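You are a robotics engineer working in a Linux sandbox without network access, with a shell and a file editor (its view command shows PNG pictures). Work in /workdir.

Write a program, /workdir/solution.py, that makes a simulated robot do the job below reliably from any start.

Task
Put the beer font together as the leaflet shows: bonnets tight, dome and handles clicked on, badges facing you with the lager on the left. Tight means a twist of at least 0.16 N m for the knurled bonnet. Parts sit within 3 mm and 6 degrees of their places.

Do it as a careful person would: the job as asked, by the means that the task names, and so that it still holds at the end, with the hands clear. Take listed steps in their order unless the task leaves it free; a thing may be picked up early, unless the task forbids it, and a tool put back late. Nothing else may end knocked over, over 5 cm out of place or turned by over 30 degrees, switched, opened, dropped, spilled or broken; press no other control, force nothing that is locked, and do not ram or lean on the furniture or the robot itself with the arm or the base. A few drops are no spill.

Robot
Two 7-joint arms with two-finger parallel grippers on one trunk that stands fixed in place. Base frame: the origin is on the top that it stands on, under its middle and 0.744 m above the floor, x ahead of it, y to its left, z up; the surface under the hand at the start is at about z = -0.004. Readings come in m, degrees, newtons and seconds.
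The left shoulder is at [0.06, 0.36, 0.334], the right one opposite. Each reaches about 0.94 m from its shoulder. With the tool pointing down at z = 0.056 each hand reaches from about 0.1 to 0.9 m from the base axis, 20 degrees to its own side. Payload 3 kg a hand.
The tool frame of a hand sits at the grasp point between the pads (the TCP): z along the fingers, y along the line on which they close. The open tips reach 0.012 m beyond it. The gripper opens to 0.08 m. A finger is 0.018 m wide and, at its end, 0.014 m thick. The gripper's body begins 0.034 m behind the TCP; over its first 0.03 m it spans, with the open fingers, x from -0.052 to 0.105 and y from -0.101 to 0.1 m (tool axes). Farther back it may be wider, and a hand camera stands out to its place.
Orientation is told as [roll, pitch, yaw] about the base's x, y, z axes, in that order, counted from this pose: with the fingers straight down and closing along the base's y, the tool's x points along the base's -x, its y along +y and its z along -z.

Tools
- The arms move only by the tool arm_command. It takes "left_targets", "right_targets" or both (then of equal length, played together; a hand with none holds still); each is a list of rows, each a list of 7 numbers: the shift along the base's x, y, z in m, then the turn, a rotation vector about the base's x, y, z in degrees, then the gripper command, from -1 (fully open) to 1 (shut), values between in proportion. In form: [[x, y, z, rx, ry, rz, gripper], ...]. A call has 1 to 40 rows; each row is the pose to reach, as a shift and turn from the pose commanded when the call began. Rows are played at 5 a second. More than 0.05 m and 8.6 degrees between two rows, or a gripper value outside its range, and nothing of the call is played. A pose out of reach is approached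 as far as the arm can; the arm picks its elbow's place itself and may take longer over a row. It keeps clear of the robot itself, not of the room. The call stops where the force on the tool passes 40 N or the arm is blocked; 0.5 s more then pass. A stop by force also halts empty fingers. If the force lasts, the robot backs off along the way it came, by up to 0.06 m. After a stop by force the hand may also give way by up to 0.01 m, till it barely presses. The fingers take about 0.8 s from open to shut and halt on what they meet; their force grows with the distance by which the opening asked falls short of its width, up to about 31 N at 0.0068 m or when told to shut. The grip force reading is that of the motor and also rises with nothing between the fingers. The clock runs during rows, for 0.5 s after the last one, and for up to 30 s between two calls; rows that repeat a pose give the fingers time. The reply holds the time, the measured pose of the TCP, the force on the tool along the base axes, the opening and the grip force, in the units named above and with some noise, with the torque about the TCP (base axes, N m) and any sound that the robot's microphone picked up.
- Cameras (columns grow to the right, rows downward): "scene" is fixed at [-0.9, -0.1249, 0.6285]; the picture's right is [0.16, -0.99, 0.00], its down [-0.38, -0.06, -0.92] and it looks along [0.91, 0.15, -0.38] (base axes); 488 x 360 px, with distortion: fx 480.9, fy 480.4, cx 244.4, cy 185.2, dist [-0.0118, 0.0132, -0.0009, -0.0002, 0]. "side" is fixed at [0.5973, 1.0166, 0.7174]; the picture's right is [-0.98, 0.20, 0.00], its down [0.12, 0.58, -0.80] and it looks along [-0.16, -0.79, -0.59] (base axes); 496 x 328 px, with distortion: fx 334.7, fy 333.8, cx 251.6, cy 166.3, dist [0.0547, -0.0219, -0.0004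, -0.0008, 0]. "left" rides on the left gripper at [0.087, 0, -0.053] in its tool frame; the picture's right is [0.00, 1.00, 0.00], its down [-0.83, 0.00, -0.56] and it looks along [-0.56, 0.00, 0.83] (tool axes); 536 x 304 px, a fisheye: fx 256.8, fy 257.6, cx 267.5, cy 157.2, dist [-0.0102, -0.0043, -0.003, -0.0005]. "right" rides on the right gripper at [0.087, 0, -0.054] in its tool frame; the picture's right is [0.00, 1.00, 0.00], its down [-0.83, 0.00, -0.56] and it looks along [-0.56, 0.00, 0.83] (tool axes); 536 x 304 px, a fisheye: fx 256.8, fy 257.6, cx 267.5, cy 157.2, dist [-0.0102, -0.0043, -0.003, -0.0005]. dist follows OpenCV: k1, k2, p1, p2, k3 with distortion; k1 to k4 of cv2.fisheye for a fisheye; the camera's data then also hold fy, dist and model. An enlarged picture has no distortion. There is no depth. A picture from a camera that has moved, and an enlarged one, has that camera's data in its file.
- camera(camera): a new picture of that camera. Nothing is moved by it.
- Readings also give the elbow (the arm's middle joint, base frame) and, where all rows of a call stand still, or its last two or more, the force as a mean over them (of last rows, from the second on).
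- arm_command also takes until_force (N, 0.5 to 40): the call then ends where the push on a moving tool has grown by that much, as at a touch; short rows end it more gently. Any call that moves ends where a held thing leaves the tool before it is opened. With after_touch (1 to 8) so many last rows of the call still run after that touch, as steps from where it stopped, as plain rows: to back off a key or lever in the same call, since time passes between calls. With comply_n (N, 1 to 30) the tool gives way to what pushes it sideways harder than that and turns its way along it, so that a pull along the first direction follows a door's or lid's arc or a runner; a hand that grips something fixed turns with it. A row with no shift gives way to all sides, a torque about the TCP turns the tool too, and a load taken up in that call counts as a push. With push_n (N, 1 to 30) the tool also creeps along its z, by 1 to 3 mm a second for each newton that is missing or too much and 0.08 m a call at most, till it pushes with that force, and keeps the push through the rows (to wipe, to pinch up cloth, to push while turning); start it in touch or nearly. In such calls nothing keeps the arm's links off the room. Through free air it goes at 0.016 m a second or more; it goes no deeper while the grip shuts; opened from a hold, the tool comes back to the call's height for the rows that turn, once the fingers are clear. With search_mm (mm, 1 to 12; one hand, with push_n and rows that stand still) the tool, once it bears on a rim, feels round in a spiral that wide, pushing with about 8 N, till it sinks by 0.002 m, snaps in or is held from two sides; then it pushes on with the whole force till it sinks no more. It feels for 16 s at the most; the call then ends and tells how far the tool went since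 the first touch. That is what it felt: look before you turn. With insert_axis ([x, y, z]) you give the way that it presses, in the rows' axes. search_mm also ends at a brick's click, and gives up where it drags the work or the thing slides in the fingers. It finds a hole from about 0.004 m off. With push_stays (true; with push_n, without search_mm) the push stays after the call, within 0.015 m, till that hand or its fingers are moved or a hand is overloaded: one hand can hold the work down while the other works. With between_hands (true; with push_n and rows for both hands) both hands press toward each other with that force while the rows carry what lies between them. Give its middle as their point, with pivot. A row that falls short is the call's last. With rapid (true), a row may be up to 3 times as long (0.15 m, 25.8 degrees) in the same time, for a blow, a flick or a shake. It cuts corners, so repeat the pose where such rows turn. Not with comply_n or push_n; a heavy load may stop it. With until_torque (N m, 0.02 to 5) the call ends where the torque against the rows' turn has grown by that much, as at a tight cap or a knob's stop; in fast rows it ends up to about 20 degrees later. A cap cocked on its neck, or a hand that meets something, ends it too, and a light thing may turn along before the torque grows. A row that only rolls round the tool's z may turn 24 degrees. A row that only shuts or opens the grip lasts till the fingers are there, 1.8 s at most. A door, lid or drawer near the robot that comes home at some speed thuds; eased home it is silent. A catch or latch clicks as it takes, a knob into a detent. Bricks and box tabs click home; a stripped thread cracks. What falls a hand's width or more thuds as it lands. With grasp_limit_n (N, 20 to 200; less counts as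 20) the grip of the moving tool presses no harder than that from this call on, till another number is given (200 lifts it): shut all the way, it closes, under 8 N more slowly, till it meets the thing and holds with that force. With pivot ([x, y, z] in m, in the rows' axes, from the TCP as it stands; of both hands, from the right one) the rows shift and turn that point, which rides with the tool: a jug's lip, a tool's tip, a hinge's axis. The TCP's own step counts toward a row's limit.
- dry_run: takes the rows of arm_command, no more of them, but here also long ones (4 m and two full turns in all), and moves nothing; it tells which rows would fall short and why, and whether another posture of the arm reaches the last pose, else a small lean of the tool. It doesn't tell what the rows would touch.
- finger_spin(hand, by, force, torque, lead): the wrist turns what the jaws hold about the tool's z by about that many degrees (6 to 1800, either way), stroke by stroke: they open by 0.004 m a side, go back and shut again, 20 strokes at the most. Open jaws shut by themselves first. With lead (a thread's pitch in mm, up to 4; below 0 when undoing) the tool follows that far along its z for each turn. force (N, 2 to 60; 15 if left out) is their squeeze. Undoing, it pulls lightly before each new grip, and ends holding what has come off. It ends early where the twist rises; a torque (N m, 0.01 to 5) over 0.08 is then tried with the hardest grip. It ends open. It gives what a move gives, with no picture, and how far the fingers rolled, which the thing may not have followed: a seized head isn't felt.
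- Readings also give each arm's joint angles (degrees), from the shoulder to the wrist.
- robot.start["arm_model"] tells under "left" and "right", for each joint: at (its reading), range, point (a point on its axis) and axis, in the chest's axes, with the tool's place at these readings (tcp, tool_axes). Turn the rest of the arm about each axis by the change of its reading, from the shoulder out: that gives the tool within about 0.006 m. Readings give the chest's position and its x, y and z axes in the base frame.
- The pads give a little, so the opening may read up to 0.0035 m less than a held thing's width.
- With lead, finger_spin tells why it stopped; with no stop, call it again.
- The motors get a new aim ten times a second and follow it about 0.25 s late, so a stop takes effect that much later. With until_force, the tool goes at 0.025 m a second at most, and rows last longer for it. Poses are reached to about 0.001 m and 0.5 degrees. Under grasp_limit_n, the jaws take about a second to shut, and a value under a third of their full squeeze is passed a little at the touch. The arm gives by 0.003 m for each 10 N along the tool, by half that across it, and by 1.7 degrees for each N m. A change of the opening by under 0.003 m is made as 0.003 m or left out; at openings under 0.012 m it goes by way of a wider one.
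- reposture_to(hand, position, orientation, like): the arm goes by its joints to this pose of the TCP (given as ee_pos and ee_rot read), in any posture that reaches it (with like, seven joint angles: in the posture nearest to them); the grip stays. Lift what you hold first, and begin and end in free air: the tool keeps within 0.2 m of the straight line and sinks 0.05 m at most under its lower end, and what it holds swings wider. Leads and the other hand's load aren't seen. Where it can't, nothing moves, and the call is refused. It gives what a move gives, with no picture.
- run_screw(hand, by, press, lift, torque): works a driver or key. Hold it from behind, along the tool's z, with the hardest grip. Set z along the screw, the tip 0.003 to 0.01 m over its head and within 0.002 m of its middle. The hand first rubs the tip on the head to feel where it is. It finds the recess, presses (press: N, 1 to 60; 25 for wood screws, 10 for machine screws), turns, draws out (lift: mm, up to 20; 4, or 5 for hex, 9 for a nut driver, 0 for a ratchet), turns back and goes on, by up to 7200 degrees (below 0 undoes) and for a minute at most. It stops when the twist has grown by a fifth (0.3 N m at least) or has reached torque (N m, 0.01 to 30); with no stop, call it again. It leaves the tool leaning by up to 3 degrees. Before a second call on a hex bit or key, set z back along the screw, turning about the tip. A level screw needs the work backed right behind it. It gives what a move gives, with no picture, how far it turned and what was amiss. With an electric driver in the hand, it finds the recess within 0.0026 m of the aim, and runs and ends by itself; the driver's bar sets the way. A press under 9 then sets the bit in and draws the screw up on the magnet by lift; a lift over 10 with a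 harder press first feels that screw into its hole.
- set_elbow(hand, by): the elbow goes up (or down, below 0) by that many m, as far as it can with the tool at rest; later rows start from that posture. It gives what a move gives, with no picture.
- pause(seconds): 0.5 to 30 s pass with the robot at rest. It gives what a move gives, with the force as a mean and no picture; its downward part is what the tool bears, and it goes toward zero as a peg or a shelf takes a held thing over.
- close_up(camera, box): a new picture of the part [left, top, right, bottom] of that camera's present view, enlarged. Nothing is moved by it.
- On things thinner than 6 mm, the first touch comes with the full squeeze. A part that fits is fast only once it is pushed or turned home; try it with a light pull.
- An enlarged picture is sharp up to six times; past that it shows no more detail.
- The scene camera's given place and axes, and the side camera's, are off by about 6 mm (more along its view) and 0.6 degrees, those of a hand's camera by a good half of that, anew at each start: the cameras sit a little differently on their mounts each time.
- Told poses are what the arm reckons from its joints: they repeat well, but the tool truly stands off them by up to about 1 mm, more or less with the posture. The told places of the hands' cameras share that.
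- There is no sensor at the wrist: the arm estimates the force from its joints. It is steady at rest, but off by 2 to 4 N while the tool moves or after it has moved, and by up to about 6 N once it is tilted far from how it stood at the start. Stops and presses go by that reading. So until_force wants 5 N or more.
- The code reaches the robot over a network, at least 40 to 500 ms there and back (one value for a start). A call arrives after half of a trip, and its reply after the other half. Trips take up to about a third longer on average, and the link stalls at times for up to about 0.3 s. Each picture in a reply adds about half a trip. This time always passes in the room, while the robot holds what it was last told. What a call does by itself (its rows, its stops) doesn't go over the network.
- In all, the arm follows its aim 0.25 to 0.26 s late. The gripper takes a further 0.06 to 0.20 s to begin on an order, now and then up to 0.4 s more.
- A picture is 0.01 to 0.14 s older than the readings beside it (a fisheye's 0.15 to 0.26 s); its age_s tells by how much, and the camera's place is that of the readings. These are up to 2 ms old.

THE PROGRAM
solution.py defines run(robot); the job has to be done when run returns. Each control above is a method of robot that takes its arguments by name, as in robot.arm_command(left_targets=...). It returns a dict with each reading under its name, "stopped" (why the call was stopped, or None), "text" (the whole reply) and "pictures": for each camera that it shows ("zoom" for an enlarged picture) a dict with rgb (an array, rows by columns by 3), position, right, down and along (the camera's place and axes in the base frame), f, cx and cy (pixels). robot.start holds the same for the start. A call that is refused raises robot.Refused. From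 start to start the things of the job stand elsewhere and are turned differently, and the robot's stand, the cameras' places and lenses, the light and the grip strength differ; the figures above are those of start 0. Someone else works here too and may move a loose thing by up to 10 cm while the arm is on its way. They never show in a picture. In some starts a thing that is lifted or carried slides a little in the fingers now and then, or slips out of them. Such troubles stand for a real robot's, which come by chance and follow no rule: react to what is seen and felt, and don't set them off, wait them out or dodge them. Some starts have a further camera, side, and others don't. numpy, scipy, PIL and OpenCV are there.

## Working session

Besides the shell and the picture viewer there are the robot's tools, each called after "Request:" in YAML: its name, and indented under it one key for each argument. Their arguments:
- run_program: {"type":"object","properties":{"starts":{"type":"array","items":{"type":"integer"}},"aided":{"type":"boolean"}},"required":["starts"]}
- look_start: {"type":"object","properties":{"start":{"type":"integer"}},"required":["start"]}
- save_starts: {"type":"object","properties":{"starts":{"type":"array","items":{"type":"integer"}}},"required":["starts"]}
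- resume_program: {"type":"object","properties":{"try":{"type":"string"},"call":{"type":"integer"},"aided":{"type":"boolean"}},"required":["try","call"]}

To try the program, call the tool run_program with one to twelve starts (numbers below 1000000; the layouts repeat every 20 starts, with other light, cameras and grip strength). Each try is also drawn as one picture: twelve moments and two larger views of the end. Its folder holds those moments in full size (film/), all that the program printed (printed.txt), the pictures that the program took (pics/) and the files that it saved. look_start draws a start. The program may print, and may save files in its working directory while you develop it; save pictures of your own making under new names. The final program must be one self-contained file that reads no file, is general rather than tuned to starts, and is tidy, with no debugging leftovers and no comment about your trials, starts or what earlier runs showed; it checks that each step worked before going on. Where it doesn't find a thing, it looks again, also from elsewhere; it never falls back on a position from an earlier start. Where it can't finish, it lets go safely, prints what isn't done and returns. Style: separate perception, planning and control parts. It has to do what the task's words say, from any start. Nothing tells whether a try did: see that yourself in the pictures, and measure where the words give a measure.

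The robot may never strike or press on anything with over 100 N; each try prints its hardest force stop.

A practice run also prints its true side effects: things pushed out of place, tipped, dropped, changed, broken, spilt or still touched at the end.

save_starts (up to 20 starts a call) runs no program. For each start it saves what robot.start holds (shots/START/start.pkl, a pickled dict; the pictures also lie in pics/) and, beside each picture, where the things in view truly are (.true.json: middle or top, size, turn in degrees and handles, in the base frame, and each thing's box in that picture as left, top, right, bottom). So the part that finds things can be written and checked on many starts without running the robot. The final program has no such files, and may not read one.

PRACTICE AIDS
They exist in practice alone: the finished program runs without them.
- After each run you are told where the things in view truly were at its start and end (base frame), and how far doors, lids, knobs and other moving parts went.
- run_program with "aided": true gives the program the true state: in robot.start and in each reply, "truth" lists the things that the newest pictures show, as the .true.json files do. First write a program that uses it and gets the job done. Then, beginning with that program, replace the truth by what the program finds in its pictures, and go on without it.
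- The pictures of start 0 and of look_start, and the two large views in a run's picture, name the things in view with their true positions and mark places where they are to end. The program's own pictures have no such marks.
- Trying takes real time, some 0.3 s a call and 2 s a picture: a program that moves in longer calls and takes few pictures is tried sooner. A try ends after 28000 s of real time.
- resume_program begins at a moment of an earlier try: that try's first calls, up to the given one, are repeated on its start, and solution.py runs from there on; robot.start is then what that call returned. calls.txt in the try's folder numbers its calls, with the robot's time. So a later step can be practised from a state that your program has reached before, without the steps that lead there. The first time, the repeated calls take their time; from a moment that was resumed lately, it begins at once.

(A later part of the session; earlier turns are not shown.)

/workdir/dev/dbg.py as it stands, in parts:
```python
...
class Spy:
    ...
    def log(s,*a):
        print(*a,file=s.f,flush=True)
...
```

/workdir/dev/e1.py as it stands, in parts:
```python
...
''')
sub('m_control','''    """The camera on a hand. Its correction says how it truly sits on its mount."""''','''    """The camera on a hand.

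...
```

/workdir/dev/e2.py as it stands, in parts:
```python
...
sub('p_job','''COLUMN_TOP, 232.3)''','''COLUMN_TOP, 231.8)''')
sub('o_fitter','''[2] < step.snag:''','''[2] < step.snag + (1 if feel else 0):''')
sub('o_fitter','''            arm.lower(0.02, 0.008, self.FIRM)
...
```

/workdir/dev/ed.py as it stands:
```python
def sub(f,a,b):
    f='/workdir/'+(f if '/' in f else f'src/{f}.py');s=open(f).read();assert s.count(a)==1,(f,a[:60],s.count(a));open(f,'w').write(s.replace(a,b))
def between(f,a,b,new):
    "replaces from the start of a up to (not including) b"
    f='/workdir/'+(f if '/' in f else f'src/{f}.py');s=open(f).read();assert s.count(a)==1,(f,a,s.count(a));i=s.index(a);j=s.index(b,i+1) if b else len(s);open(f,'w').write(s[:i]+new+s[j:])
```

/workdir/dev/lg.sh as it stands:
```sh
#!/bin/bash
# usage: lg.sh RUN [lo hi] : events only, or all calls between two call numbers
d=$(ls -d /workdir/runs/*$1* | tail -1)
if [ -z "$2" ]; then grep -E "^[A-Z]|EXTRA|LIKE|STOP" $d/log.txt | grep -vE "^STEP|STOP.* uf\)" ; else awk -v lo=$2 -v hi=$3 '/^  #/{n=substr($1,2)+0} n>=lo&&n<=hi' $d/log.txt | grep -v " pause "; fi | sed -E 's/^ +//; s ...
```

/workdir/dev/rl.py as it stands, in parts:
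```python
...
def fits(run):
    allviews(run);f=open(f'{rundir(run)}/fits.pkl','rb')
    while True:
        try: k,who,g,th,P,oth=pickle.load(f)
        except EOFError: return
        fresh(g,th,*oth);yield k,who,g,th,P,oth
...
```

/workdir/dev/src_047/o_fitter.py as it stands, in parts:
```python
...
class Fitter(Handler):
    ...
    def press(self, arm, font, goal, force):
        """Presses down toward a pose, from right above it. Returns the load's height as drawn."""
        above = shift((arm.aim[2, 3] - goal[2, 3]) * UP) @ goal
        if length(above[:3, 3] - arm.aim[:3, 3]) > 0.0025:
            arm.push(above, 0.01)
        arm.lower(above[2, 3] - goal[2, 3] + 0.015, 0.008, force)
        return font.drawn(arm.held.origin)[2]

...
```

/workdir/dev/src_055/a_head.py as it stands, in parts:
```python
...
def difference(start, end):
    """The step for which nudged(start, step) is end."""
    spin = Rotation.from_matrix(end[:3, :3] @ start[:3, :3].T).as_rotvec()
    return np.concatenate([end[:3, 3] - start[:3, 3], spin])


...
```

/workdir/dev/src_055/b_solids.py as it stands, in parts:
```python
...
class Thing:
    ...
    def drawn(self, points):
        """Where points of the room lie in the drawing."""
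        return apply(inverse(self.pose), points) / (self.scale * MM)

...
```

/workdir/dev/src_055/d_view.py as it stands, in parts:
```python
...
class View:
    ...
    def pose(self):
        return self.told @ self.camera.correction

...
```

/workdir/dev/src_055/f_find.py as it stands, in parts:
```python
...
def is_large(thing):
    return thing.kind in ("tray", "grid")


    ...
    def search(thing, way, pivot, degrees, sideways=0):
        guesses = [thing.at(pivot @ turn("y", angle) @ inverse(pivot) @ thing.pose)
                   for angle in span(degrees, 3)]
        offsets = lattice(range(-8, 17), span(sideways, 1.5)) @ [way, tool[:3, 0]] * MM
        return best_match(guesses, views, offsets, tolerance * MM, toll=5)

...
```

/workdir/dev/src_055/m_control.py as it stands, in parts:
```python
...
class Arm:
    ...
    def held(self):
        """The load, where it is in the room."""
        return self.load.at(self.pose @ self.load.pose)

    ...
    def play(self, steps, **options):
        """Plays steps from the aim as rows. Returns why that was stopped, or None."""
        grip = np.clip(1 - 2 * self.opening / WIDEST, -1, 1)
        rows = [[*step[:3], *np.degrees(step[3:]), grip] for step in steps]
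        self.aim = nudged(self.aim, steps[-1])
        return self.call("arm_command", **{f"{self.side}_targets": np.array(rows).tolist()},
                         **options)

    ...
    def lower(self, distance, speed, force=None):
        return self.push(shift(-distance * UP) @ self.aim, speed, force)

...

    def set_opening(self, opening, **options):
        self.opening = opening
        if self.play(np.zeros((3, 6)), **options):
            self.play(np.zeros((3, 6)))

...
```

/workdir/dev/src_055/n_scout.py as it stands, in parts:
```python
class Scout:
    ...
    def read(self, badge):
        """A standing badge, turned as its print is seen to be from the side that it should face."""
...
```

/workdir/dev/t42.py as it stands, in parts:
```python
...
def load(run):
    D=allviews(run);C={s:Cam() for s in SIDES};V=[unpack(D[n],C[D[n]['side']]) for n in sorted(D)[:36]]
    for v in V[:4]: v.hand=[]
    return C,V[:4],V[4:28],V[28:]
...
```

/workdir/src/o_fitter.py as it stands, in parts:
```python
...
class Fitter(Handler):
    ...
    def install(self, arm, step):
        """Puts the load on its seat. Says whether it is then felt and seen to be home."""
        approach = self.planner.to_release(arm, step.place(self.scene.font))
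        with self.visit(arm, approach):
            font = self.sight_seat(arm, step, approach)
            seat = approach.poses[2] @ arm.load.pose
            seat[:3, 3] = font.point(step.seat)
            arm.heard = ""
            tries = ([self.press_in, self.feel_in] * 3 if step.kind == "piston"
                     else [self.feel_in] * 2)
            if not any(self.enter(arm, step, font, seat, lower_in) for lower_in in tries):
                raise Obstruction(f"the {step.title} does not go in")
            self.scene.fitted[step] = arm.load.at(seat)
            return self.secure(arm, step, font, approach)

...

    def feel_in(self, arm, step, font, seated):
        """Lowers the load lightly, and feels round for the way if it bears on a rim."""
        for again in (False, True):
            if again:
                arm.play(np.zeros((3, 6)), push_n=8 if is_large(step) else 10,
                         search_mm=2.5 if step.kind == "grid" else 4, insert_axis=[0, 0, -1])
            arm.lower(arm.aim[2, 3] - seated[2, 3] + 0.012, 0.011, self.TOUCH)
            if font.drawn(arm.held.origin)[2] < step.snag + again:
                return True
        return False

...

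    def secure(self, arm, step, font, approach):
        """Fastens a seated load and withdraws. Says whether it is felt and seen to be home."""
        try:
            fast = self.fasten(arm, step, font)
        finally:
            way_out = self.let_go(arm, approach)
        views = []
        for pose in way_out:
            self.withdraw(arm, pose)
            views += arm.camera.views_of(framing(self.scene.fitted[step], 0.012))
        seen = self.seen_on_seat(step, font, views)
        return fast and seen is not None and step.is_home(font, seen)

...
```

Request:
run_program:
  starts: [135,136,137,138,139,141,146,147]

```text
start 135: the program ran to its end; ended at 1087 s after 605 calls; force stops 0; side effects: none; picture: runs/056_start135/film.png
truly, at the start (base frame, m): steel drip tray middle [0.159, 0.022, 0.004], turned -116.0 degrees; black drip grid middle [0.203, -0.218, 0.002], turned 83.0 degrees; white piston middle [0.373, -0.153, 0.016], turned 80.0 degrees; yellow lager badge middle [0.375, -0.246, 0.03], turned -86.0 degrees; white piston middle [0.595, -0.22, 0.016], turned -1.0 degrees; green cider badge middle [0.381, -0.34, 0.03], turned -86.0 degrees; knurled bonnet middle [0.582, 0.07, 0.0], turned 1.0 degrees; black tap handle middle [0.531, -0.13, 0.004], turned -39.0 degrees; knurled bonnet middle [0.323, 0.27, 0.0], turned 59.0 degrees; black tap handle middle [0.545, -0.272, 0.004], turned -23.0 degrees; copper dome cap middle [0.229, 0.263, 0.006], turned 5.0 degrees; font leaflet middle [0.599, 0.318, 0.117], turned -89.0 degrees
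truly, at the end (base frame, m): steel drip tray middle [0.312, -0.026, 0.01], turned 93.0 degrees; black drip grid middle [0.312, -0.026, 0.024], turned -86.0 degrees; white piston middle [0.344, -0.082, 0.2], turned 153.0 degrees; yellow lager badge middle [0.408, 0.038, 0.218], turned -86.0 degrees; white piston middle [0.336, 0.034, 0.2], turned 21.0 degrees; green cider badge middle [0.414, -0.079, 0.218], turned -86.0 degrees; knurled bonnet middle [0.344, -0.083, 0.19], turned -121.0 degrees; black tap handle middle [0.344, -0.082, 0.24], turned -178.0 degrees; knurled bonnet middle [0.337, 0.034, 0.19], turned 120.0 degrees; black tap handle middle [0.336, 0.034, 0.24], turned 105.0 degrees; copper dome cap middle [0.411, -0.02, 0.219], turned 40.0 degrees
drip tray: done
drip grid: done
left seal: done
left piston: done
left bonnet: done
right seal: done
right piston: done
right bonnet: done
dome: done
lager badge: done
cider badge: done
left handle: done
right handle: done
The font is put together.

start 136: the program ran to its end; ended at 1081 s after 621 calls; force stops 0; side effects: none; picture: runs/056_start136/film.png
truly, at the start (base frame, m): steel drip tray middle [0.119, 0.134, 0.01], turned 31.0 degrees; black drip grid middle [0.238, -0.21, 0.008], turned -58.0 degrees; red seat seal middle [0.364, 0.333, 0.003], turned 42.0 degrees; white piston middle [0.238, -0.045, 0.022], turned 48.0 degrees; yellow lager badge middle [0.352, -0.131, 0.035], turned -95.0 degrees; red seat seal middle [0.342, 0.382, 0.003], turned 92.0 degrees; white piston middle [0.471, -0.302, 0.022], turned -94.0 degrees; green cider badge middle [0.344, -0.225, 0.035], turned -95.0 degrees; knurled bonnet middle [0.47, 0.282, 0.006], turned -33.0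 degrees; black tap handle middle [0.5, -0.061, 0.01], turned -76.0 degrees; knurled bonnet middle [0.499, 0.362, 0.006], turned 82.0 degrees; black tap handle middle [0.495, -0.165, 0.01], turned 30.0 degrees; copper dome cap middle [0.33, 0.479, 0.012], turned -115.0 degrees; font leaflet middle [0.673, 0.416, 0.131], turned -95.0 degrees
truly, at the end (base frame, m): steel drip tray middle [0.323, 0.095, 0.016], turned -95.0 degrees; black drip grid middle [0.323, 0.095, 0.03], turned 85.0 degrees; red seat seal middle [0.356, 0.151, 0.178], turned -110.0 degrees; white piston middle [0.345, 0.035, 0.205], turned -57.0 degrees; yellow lager badge middle [0.426, 0.145, 0.224], turned -95.0 degrees; red seat seal middle [0.346, 0.035, 0.178], turned 37.0 degrees; white piston middle [0.355, 0.151, 0.205], turned 19.0 degrees; green cider badge middle [0.415, 0.029, 0.224], turned -95.0 degrees; knurled bonnet middle [0.346, 0.035, 0.196], turned 83.0 degrees; black tap handle middle [0.345, 0.035, 0.246], turned -120.0 degrees; knurled bonnet middle [0.356, 0.151, 0.196], turned -141.0 degrees; black tap handle middle [0.355, 0.151, 0.246], turned -173.0 degrees; copper dome cap middle [0.421, 0.087, 0.225], turned -171.0 degrees
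drip tray: done
drip grid: done
left seal: done
left piston: done
left bonnet: done
right seal: done
right piston: done
right bonnet: done
dome: done
lager badge: done
cider badge: done
left handle: done
right handle: done
The font is put together.

start 137: the program ran to its end; ended at 1449 s after 695 calls; force stops 0; side effects: none; picture: runs/056_start137/film.png
truly, at the start (base frame, m): steel drip tray middle [0.169, 0.171, 0.01], turned -55.0 degrees; black drip grid middle [0.221, -0.377, 0.008], turned -106.0 degrees; red seat seal middle [0.436, 0.118, 0.002], turned 134.0 degrees; white piston middle [0.462, -0.247, 0.024], turned -109.0 degrees; yellow lager badge middle [0.334, -0.333, 0.039], turned -86.0 degrees; red seat seal middle [0.113, -0.086, 0.002], turned -172.0 degrees; white piston middle [0.353, -0.527, 0.024], turned 153.0 degrees; green cider badge middle [0.34, -0.44, 0.039], turned -86.0 degrees; knurled bonnet middle [0.339, 0.051, 0.005], turned -98.0 degrees; black tap handle middle [0.367, -0.281, 0.02], turned -6.0 degrees; knurled bonnet middle [0.366, 0.137, 0.005], turned 10.0 degrees; black tap handle middle [0.462, -0.345, 0.015], turned 43.0 degrees; copper dome cap middle [0.332, 0.27, 0.012], turned -46.0 degrees; font leaflet middle [0.573, 0.25, 0.13], turned -86.0 degrees
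truly, at the end (base frame, m): steel drip tray middle [0.27, -0.121, 0.016], turned 94.0 degrees; black drip grid middle [0.269, -0.122, 0.032], turned 94.0 degrees; red seat seal middle [0.297, -0.051, 0.203], turned 103.0 degrees; white piston middle [0.305, -0.185, 0.235], turned -25.0 degrees; yellow lager badge middle [0.378, -0.047, 0.256], turned -86.0 degrees; red seat seal middle [0.306, -0.185, 0.203], turned -139.0 degrees; white piston middle [0.297, -0.051, 0.235], turned -96.0 degrees; green cider badge middle [0.386, -0.181, 0.256], turned -86.0 degrees; knurled bonnet middle [0.306, -0.185, 0.224], turned 172.0 degrees; black tap handle middle [0.305, -0.185, 0.281], turned -64.0 degrees; knurled bonnet middle [0.297, -0.051, 0.224], turned -61.0 degrees; black tap handle middle [0.297, -0.051, 0.281], turned 96.0 degrees; copper dome cap middle [0.382, -0.113, 0.257], turned -32.0 degrees
drip tray: done
drip grid: done
left seal: done
left piston: done
left bonnet: done
right seal: done
right piston: done
right bonnet: done
dome: done
lager badge: done
cider badge: done
left handle: done
right handle: the fingers meet something
right handle: done
The font is put together.

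start 138: the program ran to its end; ended at 1163 s after 653 calls; force stops 0; side effects: none; picture: runs/056_start138/film.png
truly, at the start (base frame, m): steel drip tray middle [0.111, 0.162, 0.003], turned -42.0 degrees; black drip grid middle [0.216, -0.279, 0.001], turned 37.0 degrees; red seat seal middle [0.388, 0.126, -0.005], turned 13.0 degrees; white piston middle [0.407, -0.228, 0.026], turned -7.0 degrees; yellow lager badge middle [0.367, -0.236, 0.029], turned -89.0 degrees; red seat seal middle [0.415, 0.359, -0.005], turned 127.0 degrees; white piston middle [0.339, -0.12, 0.022], turned 71.0 degrees; green cider badge middle [0.369, -0.335, 0.029], turned -89.0 degrees; knurled bonnet middle [0.395, 0.287, -0.002], turned 24.0 degrees; black tap handle middle [0.535, -0.193, 0.002], turned 22.0 degrees; knurled bonnet middle [0.405, 0.198, -0.002], turned -46.0 degrees; black tap handle middle [0.536, -0.285, 0.002], turned 170.0 degrees; copper dome cap middle [0.304, 0.36, 0.005], turned -171.0 degrees; font leaflet middle [0.632, 0.321, 0.118], turned -89.0 degrees
truly, at the end (base frame, m): steel drip tray middle [0.312, -0.016, 0.009], turned 91.0 degrees; black drip grid middle [0.312, -0.017, 0.024], turned -89.0 degrees; red seat seal middle [0.343, -0.077, 0.18], turned 95.0 degrees; white piston middle [0.341, 0.045, 0.209], turned -49.0 degrees; yellow lager badge middle [0.416, 0.047, 0.229], turned -89.0 degrees; red seat seal middle [0.341, 0.046, 0.18], turned -116.0 degrees; white piston middle [0.343, -0.077, 0.209], turned 156.0 degrees; green cider badge middle [0.418, -0.076, 0.229], turned -89.0 degrees; knurled bonnet middle [0.344, -0.077, 0.199], turned 63.0 degrees; black tap handle middle [0.343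, -0.077, 0.252], turned -157.0 degrees; knurled bonnet middle [0.341, 0.046, 0.199], turned -5.0 degrees; black tap handle middle [0.342, 0.045, 0.252], turned 133.0 degrees; copper dome cap middle [0.417, -0.014, 0.23], turned -29.0 degrees
drip tray: done
drip grid: done
left seal: done
left piston: done
left bonnet: done
right seal: done
right piston: done
right bonnet: done
dome: done
lager badge: done
cider badge: done
left handle: done
right handle: stopped in row 5 (left hand): the held thing left the tool; the commanded pose is now the measured one
right handle: done
The font is put together.

start 139: the program ran to its end; ended at 1199 s after 565 calls; force stops 0; side effects: none; picture: runs/056_start139/film.png
truly, at the start (base frame, m): steel drip tray middle [0.299, 0.411, 0.003], turned 179.0 degrees; black drip grid middle [0.157, -0.124, 0.001], turned -23.0 degrees; red seat seal middle [0.487, -0.097, -0.005], turned -14.0 degrees; white piston middle [0.434, -0.309, 0.027], turned 143.0 degrees; yellow lager badge middle [0.35, -0.151, 0.031], turned -95.0 degrees; red seat seal middle [0.516, 0.023, -0.005], turned 36.0 degrees; white piston middle [0.519, -0.041, 0.017], turned -84.0 degrees; green cider badge middle [0.341, -0.254, 0.031], turned -95.0 degrees; knurled bonnet middle [0.283, 0.221, -0.001], turned -10.0 degrees; black tap handle middle [0.477, -0.162, 0.008], turned 67.0 degrees; knurled bonnet middle [0.446, 0.268, -0.001], turned -16.0 degrees; black tap handle middle [0.504, -0.291, 0.003], turned 137.0 degrees; copper dome cap middle [0.358, 0.292, 0.005], turned 118.0 degrees; font leaflet middle [0.654, 0.387, 0.118], turned -98.0 degrees; pillar candle middle [0.945, -0.183, 0.155], turned 85.0 degrees
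truly, at the end (base frame, m): steel drip tray middle [0.318, 0.071, 0.009], turned 85.0 degrees; black drip grid middle [0.317, 0.071, 0.025], turned 85.0 degrees; red seat seal middle [0.355, 0.132, 0.187], turned -116.0 degrees; white piston middle [0.354, 0.132, 0.218], turned 170.0 degrees; yellow lager badge middle [0.432, 0.125, 0.238], turned -95.0 degrees; red seat seal middle [0.343, 0.005, 0.187], turned -126.0 degrees; white piston middle [0.343, 0.004, 0.217], turned -50.0 degrees; green cider badge middle [0.421, -0.002, 0.238], turned -95.0 degrees; knurled bonnet middle [0.354, 0.132, 0.207], turned 152.0 degrees; black tap handle middle [0.343, 0.004, 0.262], turned 141.0 degrees; knurled bonnet middle [0.343, 0.005, 0.207], turned -138.0 degrees; black tap handle middle [0.354, 0.132, 0.262], turned 137.0 degrees; copper dome cap middle [0.426, 0.062, 0.239], turned 103.0 degrees
drip tray: done
drip grid: done
left seal: done
left piston: done
left bonnet: done
right seal: done
right piston: done
right bonnet: done
dome: done
lager badge: done
cider badge: done
left handle: done
right handle: done
The font is put together.

start 141: the program ran to its end; ended at 1567 s after 777 calls; force stops 0; side effects: none; picture: runs/056_start141/film.png
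truly, at the start (base frame, m): steel drip tray middle [0.173, 0.13, 0.008], turned 39.0 degrees; black drip grid middle [0.141, -0.191, 0.006], turned -77.0 degrees; red seat seal middle [0.315, -0.163, 0.0], turned -138.0 degrees; white piston middle [0.244, -0.33, 0.021], turned -67.0 degrees; yellow lager badge middle [0.339, -0.252, 0.035], turned -89.0 degrees; red seat seal middle [0.35, 0.136, 0.0], turned 55.0 degrees; white piston middle [0.38, -0.288, 0.031], turned 22.0 degrees; green cider badge middle [0.341, -0.354, 0.035], turned -89.0 degrees; knurled bonnet middle [0.397, 0.141, 0.003], turned -150.0 degrees; black tap handle middle [0.444, -0.155, 0.008], turned 123.0 degrees; knurled bonnet middle [0.426, 0.213, 0.003], turned -95.0 degrees; black tap handle middle [0.496, -0.315, 0.008], turned -77.0 degrees; copper dome cap middle [0.246, 0.325, 0.01], turned -54.0 degrees; font leaflet middle [0.587, 0.245, 0.133], turned -94.0 degrees; pillar candle middle [0.933, -0.093, 0.169], turned 91.0 degrees
truly, at the end (base frame, m): steel drip tray middle [0.286, -0.034, 0.014], turned 91.0 degrees; black drip grid middle [0.286, -0.034, 0.029], turned -89.0 degrees; red seat seal middle [0.317, -0.096, 0.19], turned 163.0 degrees; white piston middle [0.317, -0.096, 0.22], turned 163.0 degrees; yellow lager badge middle [0.392, 0.03, 0.24], turned -89.0 degrees; red seat seal middle [0.316, 0.03, 0.19], turned 118.0 degrees; white piston middle [0.315, 0.03, 0.22], turned -50.0 degrees; green cider badge middle [0.393, -0.095, 0.24], turned -89.0 degrees; knurled bonnet middle [0.317, -0.096, 0.209], turned -179.0 degrees; black tap handle middle [0.317, -0.096, 0.263], turned -40.0 degrees; knurled bonnet middle [0.315, 0.03, 0.209], turned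 169.0 degrees; black tap handle middle [0.315, 0.03, 0.263], turned 127.0 degrees; copper dome cap middle [0.393, -0.032, 0.241], turned 28.0 degrees
drip tray: stopped (right hand): the held thing left the tool; the commanded pose is now the measured one
drip tray: stopped in row 4 (right hand): the held thing left the tool; the commanded pose is now the measured one
drip tray: done
drip grid: the grid is not where it was
drip grid: done
left seal: done
left piston: done
left bonnet: done
right seal: done
right piston: done
right bonnet: done
dome: done
lager badge: done
cider badge: done
left handle: stopped (right hand): the held thing left the tool; the commanded pose is now the measured one
left handle: done
right handle: the fingers meet something
right handle: done
The font is put together.

start 146: the program ran to its end; ended at 1301 s after 681 calls; force stops 2, the hardest at 68 N; side effects: none; picture: runs/056_start146/film.png
truly, at the start (base frame, m): steel drip tray middle [0.405, 0.386, 0.009], turned 101.0 degrees; black drip grid middle [-0.071, 0.127, 0.007], turned -151.0 degrees; red seat seal middle [0.196, 0.314, 0.001], turned -131.0 degrees; white piston middle [0.165, 0.119, 0.029], turned -141.0 degrees; yellow lager badge middle [0.133, -0.005, 0.038], turned -142.0 degrees; red seat seal middle [0.61, 0.204, 0.001], turned 152.0 degrees; white piston middle [0.159, 0.061, 0.023], turned 151.0 degrees; green cider badge middle [0.05, -0.07, 0.038], turned -142.0 degrees; knurled bonnet middle [0.501, 0.009, 0.004], turned -70.0 degrees; black tap handle middle [0.272, -0.112, 0.008], turned 179.0 degrees; knurled bonnet middle [0.486, 0.239, 0.004], turned -68.0 degrees; black tap handle middle [0.182, -0.198, 0.008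], turned 119.0 degrees; copper dome cap middle [0.632, 0.294, 0.011], turned 83.0 degrees; font leaflet middle [0.767, 0.142, 0.123], turned -143.0 degrees
truly, at the end (base frame, m): steel drip tray middle [0.273, 0.169, 0.015], turned 38.0 degrees; black drip grid middle [0.273, 0.169, 0.031], turned 38.0 degrees; red seat seal middle [0.239, 0.103, 0.198], turned 76.0 degrees; white piston middle [0.344, 0.185, 0.23], turned 114.0 degrees; yellow lager badge middle [0.393, 0.122, 0.251], turned -142.0 degrees; red seat seal middle [0.344, 0.185, 0.198], turned 133.0 degrees; white piston middle [0.24, 0.103, 0.23], turned -101.0 degrees; green cider badge middle [0.289, 0.041, 0.251], turned -142.0 degrees; knurled bonnet middle [0.344, 0.185, 0.219], turned -24.0 degrees; black tap handle middle [0.344, 0.185, 0.275], turned 155.0 degrees; knurled bonnet middle [0.24, 0.103, 0.219], turned -151.0 degrees; black tap handle middle [0.24, 0.103, 0.275], turned -84.0 degrees; copper dome cap middle [0.341, 0.082, 0.252], turned -138.0 degrees; lighter button middle [0.199, -1.068, 0.151], slid to -0.0 (shut 0.0, open 0.003); gas lighter middle [0.221, -1.052, 0.132], turned 38.0 degrees
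truly, parts that move: lighter button slides from 0 (shut) to 3 (open) mm: -0 at the start, -0 to -0 on the way, -0 at the end
drip tray: done
drip grid: done
left seal: done
left piston: done
left bonnet: done
right seal: done
right piston: done
right bonnet: done
dome: done
lager badge: done
cider badge: done
left handle: done
right handle: done
The font is put together.

start 147: the program ran to its end; ended at 2194 s after 995 calls; force stops 0; side effects: none; picture: runs/056_start147/film.png
truly, at the start (base frame, m): steel drip tray middle [0.484, 0.402, 0.011], turned -180.0 degrees; black drip grid middle [-0.127, 0.113, 0.009], turned -157.0 degrees; red seat seal middle [0.145, 0.257, 0.003], turned -25.0 degrees; white piston middle [0.277, -0.212, 0.025], turned -170.0 degrees; yellow lager badge middle [0.08, -0.059, 0.04], turned -130.0 degrees; red seat seal middle [0.086, 0.24, 0.003], turned -125.0 degrees; white piston middle [0.139, -0.215, 0.006], turned -127.0 degrees; green cider badge middle [0.013, -0.14, 0.04], turned -130.0 degrees; knurled bonnet middle [0.335, 0.312, 0.007], turned -75.0 degrees; black tap handle middle [0.262, -0.183, 0.011], turned -53.0 degrees; knurled bonnet middle [0.406, 0.188, 0.007], turned -84.0 degrees; black tap handle middle [0.162, -0.131, 0.019], turned -84.0 degrees; copper dome cap middle [0.279, 0.416, 0.013], turned -23.0 degrees; pillar candle middle [0.632, -0.331, 0.17], turned 50.0 degrees
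truly, at the end (base frame, m): steel drip tray middle [0.182, 0.14, 0.018], turned 50.0 degrees; black drip grid middle [0.182, 0.139, 0.033], turned 50.0 degrees; red seat seal middle [0.164, 0.07, 0.199], turned 115.0 degrees; white piston middle [0.248, 0.169, 0.23], turned 170.0 degrees; yellow lager badge middle [0.308, 0.118, 0.251], turned -130.0 degrees; red seat seal middle [0.248, 0.168, 0.199], turned -142.0 degrees; white piston middle [0.164, 0.069, 0.23], turned 16.0 degrees; green cider badge middle [0.224, 0.019, 0.251], turned -130.0 degrees; knurled bonnet middle [0.248, 0.169, 0.219], turned -107.0 degrees; black tap handle middle [0.248, 0.169, 0.275], turned -153.0 degrees; knurled bonnet middle [0.164, 0.069, 0.219], turned -79.0 degrees; black tap handle middle [0.164, 0.069, 0.275], turned -121.0 degrees; copper dome cap middle [0.266, 0.068, 0.252], turned 117.0 degrees; sausage middle [-0.007, -1.102, 0.135]; lighter button middle [0.361, -1.087, 0.154], slid to -0.0 (shut 0.0, open 0.003)
truly, parts that move: lighter button slides from 0 (shut) to 3 (open) mm: -0 at the start, -0 to -0 on the way, -0 at the end
drip tray: the right arm has no room
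drip tray: the drip tray is not in its place
drip tray: the tray lies otherwise than it seemed
drip tray: done
drip grid: the right arm finds no way
drip grid: the right arm finds no way
drip grid: done
left seal: done
left piston: done
left bonnet: done
right seal: done
right piston: the piston lies otherwise than it seemed
right piston: the fingers meet something
right piston: done
right bonnet: done
dome: done
lager badge: done
cider badge: done
left handle: done
right handle: done
The font is put together.
```

```bash
cd /workdir; grep -n "passed its limit" runs/05[456]*/log.txt | sed -E 's/M \[[^]]*\] R \[[^]]*\]//' | cut -c1-420; for n in $(grep "passed its limit" runs/056_start146/log.txt | sed -E 's/^ +#([0-9]+).*/\1/'); do W=190 M=1 dev/lg.sh 056_start146 $((n-4)) $((n+3)); echo; done
```

```text
runs/054_start126/log.txt:178:  #220 t436/1009 arm_c l 3x[0.0, 0.0, 0.0] push_n=8 search_mm=2.5 insert_axis=[0, 0, -1] [274.2, 173.1, 39.8] F [-1.1, -0.3, 0.7] w 16.3 31.3    STOP row 3 (left hand): the force on the tool passed its limit at 48 N (the readings are from after the stop); the commanded pose is now the measured one EXTRA {'the left tool went since the first touch': [0.0028, -0.0004, -0.0041]}
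runs/055_start122/log.txt:177:  #214 t422/940 arm_c l 3x[0.0, 0.0, 0.0] push_n=8 search_mm=2.5 insert_axis=[0, 0, -1] [306.4, -5.9, 36.0] F [-0.5, 1.0, 2.5] w 16.6 32.0    STOP row 3 (left hand): the force on the tool passed its limit at 40 N (the readings are from after the stop); the commanded pose is now the measured one EXTRA {'the left tool went since the first touch': [-0.0011, -0.0016, -0.0053]}
runs/056_start146/log.txt:162:  #196 t356/824 arm_c l 3x[0.0, 0.0, 0.0] push_n=8 search_mm=2.5 insert_axis=[0, 0, -1] [274.1, 170.0, 38.3] F [-0.8, -0.2, 4.3] w 16.3 25.7    STOP row 3 (left hand): the force on the tool passed its limit at 68 N (the readings are from after the stop); the commanded pose is now the measured one EXTRA {'the left tool went since the first touch': [0.0021, 0.0001, -0.0042]}
runs/056_start146/log.txt:163:  #197 t356/825 arm_c l 6x[0.0, 0.0, -11.0] until_force=7 [274.1, 170.2, 38.2] F [-2.2, -2.3, 0.8] w 16.3 25.9    STOP row 1 (left hand): the force on the tool passed its limit at 40 N (the readings are from after the stop); the commanded pose is now the measured one 
#193 l 1x[0.4,-0.5,-11.3] uf=12 [272.5,169.6,55.8] F [-0.8,-2.4,1.8] w 16.3 25.6 M [0.3,-0.1,-0.13] R [0.0,-9.8,-51.5] 
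#194 l 1x[-0.2,0.1,-4.1] uf=12 [272.3,169.6,51.7] F [-0.9,-1.7,-1.6] w 16.3 26.0 M [0.18,-0.27,-0.11] R [0.0,-9.8,-51.5] 
#195 l 12x[0.0,0.0,-24.5] uf=7 [272.6,169.6,45.6] F [-1.0,-2.1,-1.4] w 16.3 25.9 M [0.34,-0.13,-0.02] R [0.0,-9.9,-51.6] STOP row 5 (left uf) 
#196 l 3x[0.0,0.0,0.0] push_n=8 search_mm=2.5 insert_axis=[0,0,-1] [274.1,170.0,38.3] F [-0.8,-0.2,4.3] w 16.3 25.7 M [0.26,0.33,-0.26] R [0.1,-9.8,-51.8] STOP row 3 (left hand): the force o
#197 l 6x[0.0,0.0,-11.0] uf=7 [274.1,170.2,38.2] F [-2.2,-2.3,0.8] w 16.3 25.9 M [0.25,-0.22,-0.06] R [0.0,-9.8,-51.6] STOP row 1 (left hand): the force on the tool passed its limit at 40 N 
ENTER drip grid True [0.6 1.66 -1.02] 
#198 l 2x[-1.1,-0.4,1.0] [272.9,169.6,40.1] F [-0.3,-1.0,-0.2] w 16.3 26.5 M [0.26,-0.05,-0.07] R [0.0,-9.9,-51.5] 
FASTEN drip grid True
#199 l 3x[0.0,0.0,0.0] [272.9,169.6,39.9] F [-0.4,-1.0,0.4] w 32.2 0.1 M [0.26,-0.04,-0.07] R [0.0,-9.9,-51.6] 

#193 l 1x[0.4,-0.5,-11.3] uf=12 [272.5,169.6,55.8] F [-0.8,-2.4,1.8] w 16.3 25.6 M [0.3,-0.1,-0.13] R [0.0,-9.8,-51.5] 
#194 l 1x[-0.2,0.1,-4.1] uf=12 [272.3,169.6,51.7] F [-0.9,-1.7,-1.6] w 16.3 26.0 M [0.18,-0.27,-0.11] R [0.0,-9.8,-51.5] 
#195 l 12x[0.0,0.0,-24.5] uf=7 [272.6,169.6,45.6] F [-1.0,-2.1,-1.4] w 16.3 25.9 M [0.34,-0.13,-0.02] R [0.0,-9.9,-51.6] STOP row 5 (left uf) 
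#196 l 3x[0.0,0.0,0.0] push_n=8 search_mm=2.5 insert_axis=[0,0,-1] [274.1,170.0,38.3] F [-0.8,-0.2,4.3] w 16.3 25.7 M [0.26,0.33,-0.26] R [0.1,-9.8,-51.8] STOP row 3 (left hand): the force o
#197 l 6x[0.0,0.0,-11.0] uf=7 [274.1,170.2,38.2] F [-2.2,-2.3,0.8] w 16.3 25.9 M [0.25,-0.22,-0.06] R [0.0,-9.8,-51.6] STOP row 1 (left hand): the force on the tool passed its limit at 40 N 
ENTER drip grid True [0.6 1.66 -1.02] 
#198 l 2x[-1.1,-0.4,1.0] [272.9,169.6,40.1] F [-0.3,-1.0,-0.2] w 16.3 26.5 M [0.26,-0.05,-0.07] R [0.0,-9.9,-51.5] 
FASTEN drip grid True
#199 l 3x[0.0,0.0,0.0] [272.9,169.6,39.9] F [-0.4,-1.0,0.4] w 32.2 0.1 M [0.26,-0.04,-0.07] R [0.0,-9.9,-51.6] 
#200 l 4x[-3.8,4.4,35.2] uf=12 [269.1,174.1,75.0] F [-2.0,-1.8,0.1] w 32.2 0.1 M [0.14,-0.23,-0.09] R [0.0,-9.9,-51.5] 
```

```bash
cd /workdir/dev; cat > t90.py <<'E'
from rl import *
import re,__main__,lib
for k in dir(lib):
    if not hasattr(__main__,k): setattr(__main__,k,getattr(lib,k))
np.set_printoptions(suppress=True,precision=1,linewidth=200)
for d in sorted(glob.glob('/workdir/runs/05[0456]*'))+sorted(glob.glob('/workdir/runs/048*')):
    try:
        f=open(d+'/fits.pkl','rb');F=[]
        while len(F)<45:
            try: F.append(pickle.load(f))
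            except EOFError: break
    except Exception as e: continue
    L=open(d+'/log.txt').read().split('\n')
    font=None;tr=None;gr=None
    for k,who,g,th,P,oth in F:
        if g.kind=='font': font=th
        if who=='seen_on_seat' and g.kind in('tray','grid'):
            dd=difference(g.pose,th.pose);x=np.r_[(dd[:3]@font.pose[:3,:3]*1e3)[:2],np.degrees(dd[5])]
            if g.kind=='tray': tr=x
            elif gr is None: gr=x
    for i,l in enumerate(L):
        if l.startswith('ENTER drip grid'):
            s=[x for x in L[i-3:i] if 'search_mm' in x];w='-'
            if s:
                w=(np.array(eval(re.search(r"touch': (\[.*?\])",s[0]).group(1)))@font.pose[:3,:3]*1e3)
            print(d[-3:],'tray',tr,'grid',gr,'enter',np.array(l.split('[')[1].split(']')[0].split(),float),'search',w,re.findall(r'limit at (\d+)',s[0]) if s else '');break
E
python3 t90.py; grep -n "def font_near" -A16 ../src/f_find.py; grep -n "def find_seated" -A16 ../src/f_find.py; grep -n "def tray_shape" -A14 ../src/c_parts.py
```

```text
111 tray [-0.3 -0.3 -0.1] grid [ 0.9 -0.2 -0.1] enter [-0.3 -0.1  0.1] search - 
113 tray [0.  0.5 0.6] grid [ 0.   0.7 -0.1] enter [3.1 2.4 0.2] search [ 2.5  1.7 -4.1] []
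115 tray [-0.7  0.7  0. ] grid [-0.1 -1.1 -0.2] enter [-0.7 -1.4 -1.1] search [-0.7 -1.1 -4.4] []
116 tray [-0.8  0.2 -0.1] grid [0.6 0.9 0.1] enter [-2.7  1.8 -1.1] search [-2.1  1.8 -4. ] []
117 tray [-0.2  0.6  0.3] grid [ 0.5 -1.1  0.4] enter [ 1.4 -1.3  0.3] search [ 1.2 -1.5 -4.2] []
118 tray [-0.5 -0.1  0. ] grid [-0.5 -0.3  0.1] enter [-0.4 -0.1  0. ] search - 
119 tray [-1.4 -0.1  0. ] grid [-0.6 -0.3 -0.1] enter [ 0.4  0.2 -0.1] search - 
121 tray [-1.2 -0.4 -0.4] grid [ 1.1 -1.   0. ] enter [ 1.6 -1.4 -0.6] search [ 1.2 -1.1 -4. ] []
123 tray [-0.6  0.2 -0.1] grid [-0.7 -1.  -0. ] enter [-2.4 -0.7  0.1] search [-3.2 -0.9 -5.7] []
124 tray [-0.9 -0.4 -0.1] grid [ 0.1  0.1 -0.1] enter [-0.9 -0.2 -0.6] search [-1.3 -0.5 -6.6] []
126 tray [-0.2 -0.4  0.3] grid [1.  0.8 0. ] enter [ 1.6  1.9 -0.7] search [ 2.   2.  -4.1] ['48']
127 tray [ 1.  0. -0.] grid [ 1.  -0.3  0. ] enter [ 1.1 -1.5 -0.8] search [ 2.  -1.7 -6.9] []
132 tray [-0.3 -0.  -0.1] grid [ 0.4 -0.2 -0. ] enter [-0.1  0.1 -0.5] search - 
134 tray [-0.7 -0.1  0.4] grid [ 0.6  1.  -0. ] enter [ 2.2  1.7 -1. ] search [ 2.   1.4 -4.1] []
140 tray [ 0.2 -0.2 -0.2] grid [ 1.1  0.3 -0. ] enter [-0.3 -0.3  0.1] search - 
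122 tray [-0.5 -0.6 -0. ] grid [-0.9 -0.  -0. ] enter [ 0.1 -2.3 -1.6] search [-0.9 -1.7 -5.3] ['40']
125 tray [-0.1  0.7 -0.3] grid [ 0.9 -0.2 -0.1] enter [-0.5  0.1 -1. ] search - 
128 tray [-1.1 -0.9  0.1] grid [-0.1  0.3 -0.4] enter [0.5 0.6 0.1] search - 
129 tray [-0.7 -0.8  0.2] grid [-0.3 -0.1 -1.4] enter [ 0.7 -1.3 -0.9] search [ 1.8 -1.2 -4.1] []
130 tray [-0.3  0.5  0.3] grid [ 1.9  0.7 -0. ] enter [ 2.1  1.9 -1.2] search [ 2.6  1.8 -4.6] []
131 tray [-0.7  0.2 -0.2] grid [ 0.2 -0.8 -0. ] enter [-1.6 -1.8 -0.2] search [-1.6 -3.  -7.2] []
133 tray [ 0.2 -0.1  0.1] grid [-0.3  1.   0.2] enter [-1.7  2.  -1.7] search [-1.3  2.  -4. ] []
152 tray [-0.4  0.2  0. ] grid [0.1 0.5 0.2] enter [-1.  -0.3 -0.2] search - 
135 tray [-0.3  0.1 -0.1] grid [-0.2  0.7  0.1] enter [ 0.1 -0.4 -0.9] search - 
136 tray [-0.1  0.2  0. ] grid [ 0.4 -0.  -0. ] enter [ 0.2  0.4 -0.5] search - 
137 tray [-0.5  0.5  0. ] grid [-0.  -1.5  0. ] enter [ 0.3 -0.1 29.9] search [-1.1  2.6 -4.7] []
138 tray [-0.4  0.4  0.3] grid [-0.8 -0.1  0. ] enter [-3.  -0.2 -1.1] search [-3.1  0.8 -4.7] []
139 tray [-0.4  0.7 -0. ] grid [-0.8 -0.1  0.2] enter [-0.4 -0.   0. ] search - 
141 tray [ 0.2 -0.   0. ] grid [-0.1 -0.4 -0.1] enter [ 0.8 -1.  -0.1] search - 
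146 tray [-0.6 -0.1 -0.1] grid [ 0.7  0.6 -0. ] enter [ 0.6  1.7 -1. ] search [ 1.2  1.7 -4.2] ['68']
147 tray [-0.5 -0.  -0.1] grid [ 0.  -0.6 -0.2] enter [-0.1  0.6 -0.2] search - 
102 tray [-0.6 -0.3 -0. ] grid [0.1 0.2 0.1] enter [ 0.1  0.2 -0.3] search - 
103 tray [-0.3  0.1  0.1] grid [ 0.7 -0.6  0.1] enter [-0.1  0.5 -0.2] search - 
105 tray [ 0.3 -0.3  0.1] grid [ 0.6 -0.1  0.1] enter [ 0.3  0.1 -0.3] search - 
106 tray [-1.3  0.3 -0.3] grid [-0.2 -0.4 -0.3] enter [-0.7 -0.5  0.6] search - 
108 tray [-0.5  0.   0.4] grid [-0.2  1.2 -0.1] enter [-2.8  2.4  0.5] search [-2.8  1.8 -2.2] []
109 tray [0.1 0.4 0.2] grid [-1.3 -3.   0. ] enter [-1.9  4.  -3.1] search [-2.4  1.9 -9.2] []
110 tray [-0.7 -0.1  0. ] grid [-0.3  0.3  0.3] enter [-0.7 -0.  -0.2] search - 
329:    def font_near(self, seat, views):
330-        """The font, placed by what close views show of it and its fittings around a seat."""
331-        fittings = [placed(solid, shift(step.seat)) for step, part in self.fitted.items()
332-                    if step.kind in ("piston", "bonnet") and step.seat != seat
333-                    for solid in part.solids]
334-        solids = [solid for solid in self.font.solids + fittings
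335-                  if solid.distance(apply(solid.into, [seat]))[0] < 120]
336-        others = [part for step, part in self.fitted.items()
337-                  if step.kind not in ("seal", "piston", "bonnet") or step.seat == seat]
338-        seen = fit(Thing("font", solids, self.font.pose, self.font.scale), views,
339-                   freedom(1.5, 0.05), (2.5, 1.5, 0.8, 0.5), others)
340-        return self.font.at(seen.pose)
341-
342-    def near(self, thing, views):
343-        """The things that may hide some of this one in the views."""
344-        middle, radius = thing.ball()
345-        eyes = np.unique([view.eye.round(2) for view in views], axis=0)
232:def find_seated(part, views, others):
233-    """A part as it sits at or over its seat, with its grade. A piston that is stuck may lean."""
234-    lean, margin = (10, 0.035) if part.kind == "piston" else (0, 0.08)
235-    guesses = [part.at(part.pose @ turn("x", roll) @ turn("y", pitch))
236-               for roll, pitch in lattice(span(lean, 5), span(lean, 5))]
237-    offsets = lattice(span(0.004, 0.001), span(0.004, 0.001), np.arange(-2, 26) * MM)
238-    fits = [fit(guess, views, freedom(2, 4), (2, 1.2, 0.7, 0.4), others)
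239-            for guess in (part, best_match(guesses, views, offsets, 0.0008, others))]
240-    scores = [grade(thing, views, 0.0004, others) for thing in fits]
241-    best = int(scores[1] > scores[0] + margin)
242-    return scores[best], fits[best]
243-
244-
245-def shows_seal(views, font, seat):
246-    """Whether the red of a seal shows in the mouth of a tap."""
247-    mouth = font.point(lattice(seat[0] + span(6, 1.5), seat[1] + span(6, 1.5), [TAP_TOP]))
248-    return tint_share(views, mouth, RED).mean() > 0.08
70:def tray_shape():
71-    corners = np.array([(45.3, 90.5), (-45.3, 90.5), (-45.3, -90.5), (45.3, -90.5)])
72-    rims = [[(*a, z), (*b, z)] for a, b in zip(corners, np.roll(corners, 1, 0)) for z in (0, 22.7)]
73-    ledges = [[(-42, y, 16), (42, y, 16)] for y in (-81.1, 81.1)]
74-    return [Block((-45, 45), (-90, 90), (0, 2), outlined=False), *walls(45, 90, 2.7, 22.5),
75-            Lines(rims + ledges)]
76-
77-
78-def grid_shape():
79-    slots = [[(-32, y, 3.5), (32, y, 3.5)]
80-             for y in np.outer((1, -1), 16.1 + 9.53 * np.arange(7)).flat]
81-    return [Block((-41, 41), (-86, 86), (0, 3.5)), Lathe([(8, 3.5), (8, 19.6)], [(8, 19.6)]),
82-            Lines(slots)]
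83-
84-
```

```bash
cd /workdir; grep "passed its limit" runs/0[345]*/log.txt | sed -E 's/runs\///; s/\/log.txt: +/ /; s/t[0-9]+\/[0-9]+ //; s/\[[-0-9., ]*\] F .*limit at/ ->/; s/ \(the readings.*//; s/insert_axis=\[0, 0, -1\]//' | cut -c1-130; echo; cat runs/0[45]*/log.txt | grep -c "search_mm=4"; cat runs/0[45]*/log.txt | grep -c "search_mm=2.5"; for s in 056_start146 054_start126 055_start122 055_start130 054_start134 056_start137 056_start138; do grep "^STEP.*grid" runs/$s/log.txt; done
```

```text
033_start23 #422 arm_c r 18x[0.0, 0.0, -28.0] until_force=29  -> 40 N
034_start20 #329 arm_c l 12x[0.0, 0.0, -34.9] until_force=7  -> 40 N
035_start28 #261 arm_c r 18x[0.0, 0.0, -28.0] until_force=29  -> 40 N
036_start33 #634 repos l   -> 48 N
036_start33/log.txt:SETBACK stopped (left hand): the force on the tool passed its limit at 48 N
037_start68 #218 arm_c r 8x[0.0, 0.0, -18.8] until_force=29  -> 44 N
038_start70 #171 arm_c l 3x[0.0, 0.0, 0.0] push_n=10 search_mm=4   -> 40 N
038_start71 #547 arm_c l 18x[0.0, 0.0, -28.0] until_force=29  -> 41 N
038_start72 #206 arm_c l 3x[0.0, 0.0, 0.0] push_n=10 search_mm=4   -> 56 N
038_start73 #214 arm_c r 18x[0.0, 0.0, -28.0] until_force=29  -> 71 N
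038_start73 #394 arm_c l 18x[0.0, 0.0, -28.0] until_force=29  -> 40 N
038_start74 #352 arm_c r 18x[0.0, 0.0, -28.0] until_force=29  -> 40 N
038_start74 #464 arm_c l 9x[0.0, 0.0, -20.4] until_force=29  -> 44 N
038_start75 #400 arm_c r 18x[0.0, 0.0, -28.0] until_force=29  -> 60 N
041_start85 #248 arm_c l 10x[20.1, 17.4, 0.0]  -> 46 N
041_start85/log.txt:SETBACK stopped in row 7 (left hand): the force on the tool passed its limit at 46 N
041_start86 #190 arm_c l 3x[0.0, 0.0, 0.0] push_n=8 search_mm=4   -> 40 N
043_start95 #343 arm_c r 18x[0.0, 0.0, -28.6] until_force=29  -> 40 N
046_start27 #295 arm_c l 8x[15.7, -6.5, -31.7] until_force=7  -> 40 N
046_start47 #243 arm_c r 4x[-0.5, -0.1, 34.6]  -> 75 N
046_start47/log.txt:SETBACK stopped in row 4 (right hand): the force on the tool passed its limit at 75 N
046_start47 #244 arm_c r 1x[1.4, 0.1, 7.7]  -> 45 N
048_start102 #322 arm_c r 27x[0.0, 0.0, -42.0] until_force=29  -> 40 N
050_start116 #244 arm_c r 23x[0.0, 0.0, -36.1] until_force=29  -> 40 N
054_start126 #220 arm_c l 3x[0.0, 0.0, 0.0] push_n=8 search_mm=2.5   -> 48 N
055_start122 #214 arm_c l 3x[0.0, 0.0, 0.0] push_n=8 search_mm=2.5   -> 40 N
056_start146 #196 arm_c l 3x[0.0, 0.0, 0.0] push_n=8 search_mm=2.5   -> 68 N
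056_start146 #197 arm_c l 6x[0.0, 0.0, -11.0] until_force=7  -> 40 N

81
20
STEP @106 drip grid
STEP @106 drip grid
STEP @177 drip grid
STEP @138 drip grid
STEP @141 drip grid
STEP @118 drip grid
STEP @111 drip grid
```

```bash
cd /workdir/dev; python3 - <<'E'
from ed import *
sub('m_control','''    def set_opening(self, opening, **options):''','''    def rock(self, radius):
        """Circles and twists the tool under a light push, so that its load may slip off a rim."""
        steps = [(radius * math.cos(angle), radius * math.sin(angle), -0.002,
                  0, 0, 7 * radius * math.sin(3 * angle)) for angle in np.linspace(0, math.tau, 25)]
        self.play(np.array([*steps, (0, 0, -0.002, 0, 0, 0)]))

    def set_opening(self, opening, **options):''')
sub('o_fitter','''            tries = ([self.press_in, self.feel_in] * 3 if step.kind == "piston"
                     else [self.feel_in] * 2)
''','''            tries = {"piston": [self.press_in, self.feel_in] * 3,
                     "grid": [self.rock_in] * 2}.get(step.kind, [self.feel_in] * 2)
''')
between('o_fitter','    def feel_in(','    def secure(','''    def sinks(self, arm, step, font, seated, slack=0):
        """Lowers the load till it touches. Says whether it has passed all that could hold it up."""
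        arm.lower(arm.aim[2, 3] - seated[2, 3] + 0.012, 0.011, self.TOUCH)
        return font.drawn(arm.held.origin)[2] < step.snag + slack

    def feel_in(self, arm, step, font, seated):
        """Lowers the load lightly, and feels round for the way if it bears on a rim."""
        if self.sinks(arm, step, font, seated):
            return True
        arm.play(np.zeros((3, 6)), push_n=8 if is_large(step) else 10, search_mm=4,
                 insert_axis=[0, 0, -1])
        return self.sinks(arm, step, font, seated, slack=1)

    def rock_in(self, arm, step, font, seated):
        """Lowers the grid lightly and rocks it off the rim; a steady push would slam it down."""
        for radius in (0.0015, 0.0022, 0.003):
            if self.sinks(arm, step, font, seated):
                return True
            arm.rock(radius)
        return self.sinks(arm, step, font, seated, slack=1)

    def press_in(self, arm, step, font, seated):
        """Lowers a piston lightly. If a tight seal holds it up, it drives that down for a new try.

        Pressing may shift the piston in the fingers, so only a light touch tells that it is in.
        """
        if self.sinks(arm, step, font, seated):
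            return True
        arm.press(seated, self.FIRM)
        return False

''')
E
cd ..; sed -n '/def sinks/,/def secure/p' src/o_fitter.py | tail -8; dev/res.sh 056_start146 106 'left seal'
```

```text
        Pressing may shift the piston in the fingers, so only a light touch tells that it is in.
        """
        if self.sinks(arm, step, font, seated):
            return True
        arm.press(seated, self.FIRM)
        return False

    def secure(self, arm, step, font, approach):
```

Request:
resume_program:
  try: "056_start146"
  call: 106

```text
start 146: the program ran to its end; ended at 349 s after 100 calls; force stops 0; side effects: none; picture: runs/057_start146/film.png
truly, at the start (base frame, m): steel drip tray middle [0.405, 0.386, 0.009], turned 101.0 degrees; black drip grid middle [-0.071, 0.127, 0.007], turned -151.0 degrees; red seat seal middle [0.196, 0.314, 0.001], turned -131.0 degrees; white piston middle [0.165, 0.119, 0.029], turned -141.0 degrees; yellow lager badge middle [0.133, -0.005, 0.038], turned -142.0 degrees; red seat seal middle [0.61, 0.204, 0.001], turned 152.0 degrees; white piston middle [0.159, 0.061, 0.023], turned 151.0 degrees; green cider badge middle [0.05, -0.07, 0.038], turned -142.0 degrees; knurled bonnet middle [0.501, 0.009, 0.004], turned -70.0 degrees; black tap handle middle [0.272, -0.112, 0.008], turned 179.0 degrees; knurled bonnet middle [0.486, 0.239, 0.004], turned -68.0 degrees; black tap handle middle [0.182, -0.198, 0.008], turned 119.0 degrees; copper dome cap middle [0.632, 0.294, 0.011], turned 83.0 degrees; font leaflet middle [0.767, 0.142, 0.123], turned -143.0 degrees
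truly, at the end (base frame, m): steel drip tray middle [0.273, 0.17, 0.015], turned 38.0 degrees; black drip grid middle [0.273, 0.169, 0.031], turned -142.0 degrees; red seat seal middle [0.196, 0.314, 0.001], turned -131.0 degrees; white piston middle [0.165, 0.119, 0.029], turned -141.0 degrees; yellow lager badge middle [0.133, -0.005, 0.038], turned -142.0 degrees; red seat seal middle [0.61, 0.204, 0.001], turned 152.0 degrees; white piston middle [0.159, 0.061, 0.023], turned 151.0 degrees; green cider badge middle [0.05, -0.07, 0.038], turned -142.0 degrees; knurled bonnet middle [0.501, 0.009, 0.004], turned -70.0 degrees; black tap handle middle [0.272, -0.112, 0.008], turned 179.0 degrees; knurled bonnet middle [0.486, 0.239, 0.004], turned -68.0 degrees; black tap handle middle [0.182, -0.198, 0.008], turned 119.0 degrees; copper dome cap middle [0.632, 0.294, 0.011], turned 83.0 degrees; lighter button middle [0.199, -1.068, 0.151], slid to -0.0 (shut 0.0, open 0.003); gas lighter middle [0.221, -1.052, 0.132], turned 38.0 degrees
truly, parts that move: lighter button slides from 0 (shut) to 3 (open) mm: -0 at the start, -0 to -0 on the way, -0 at the end
drip grid: done
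```

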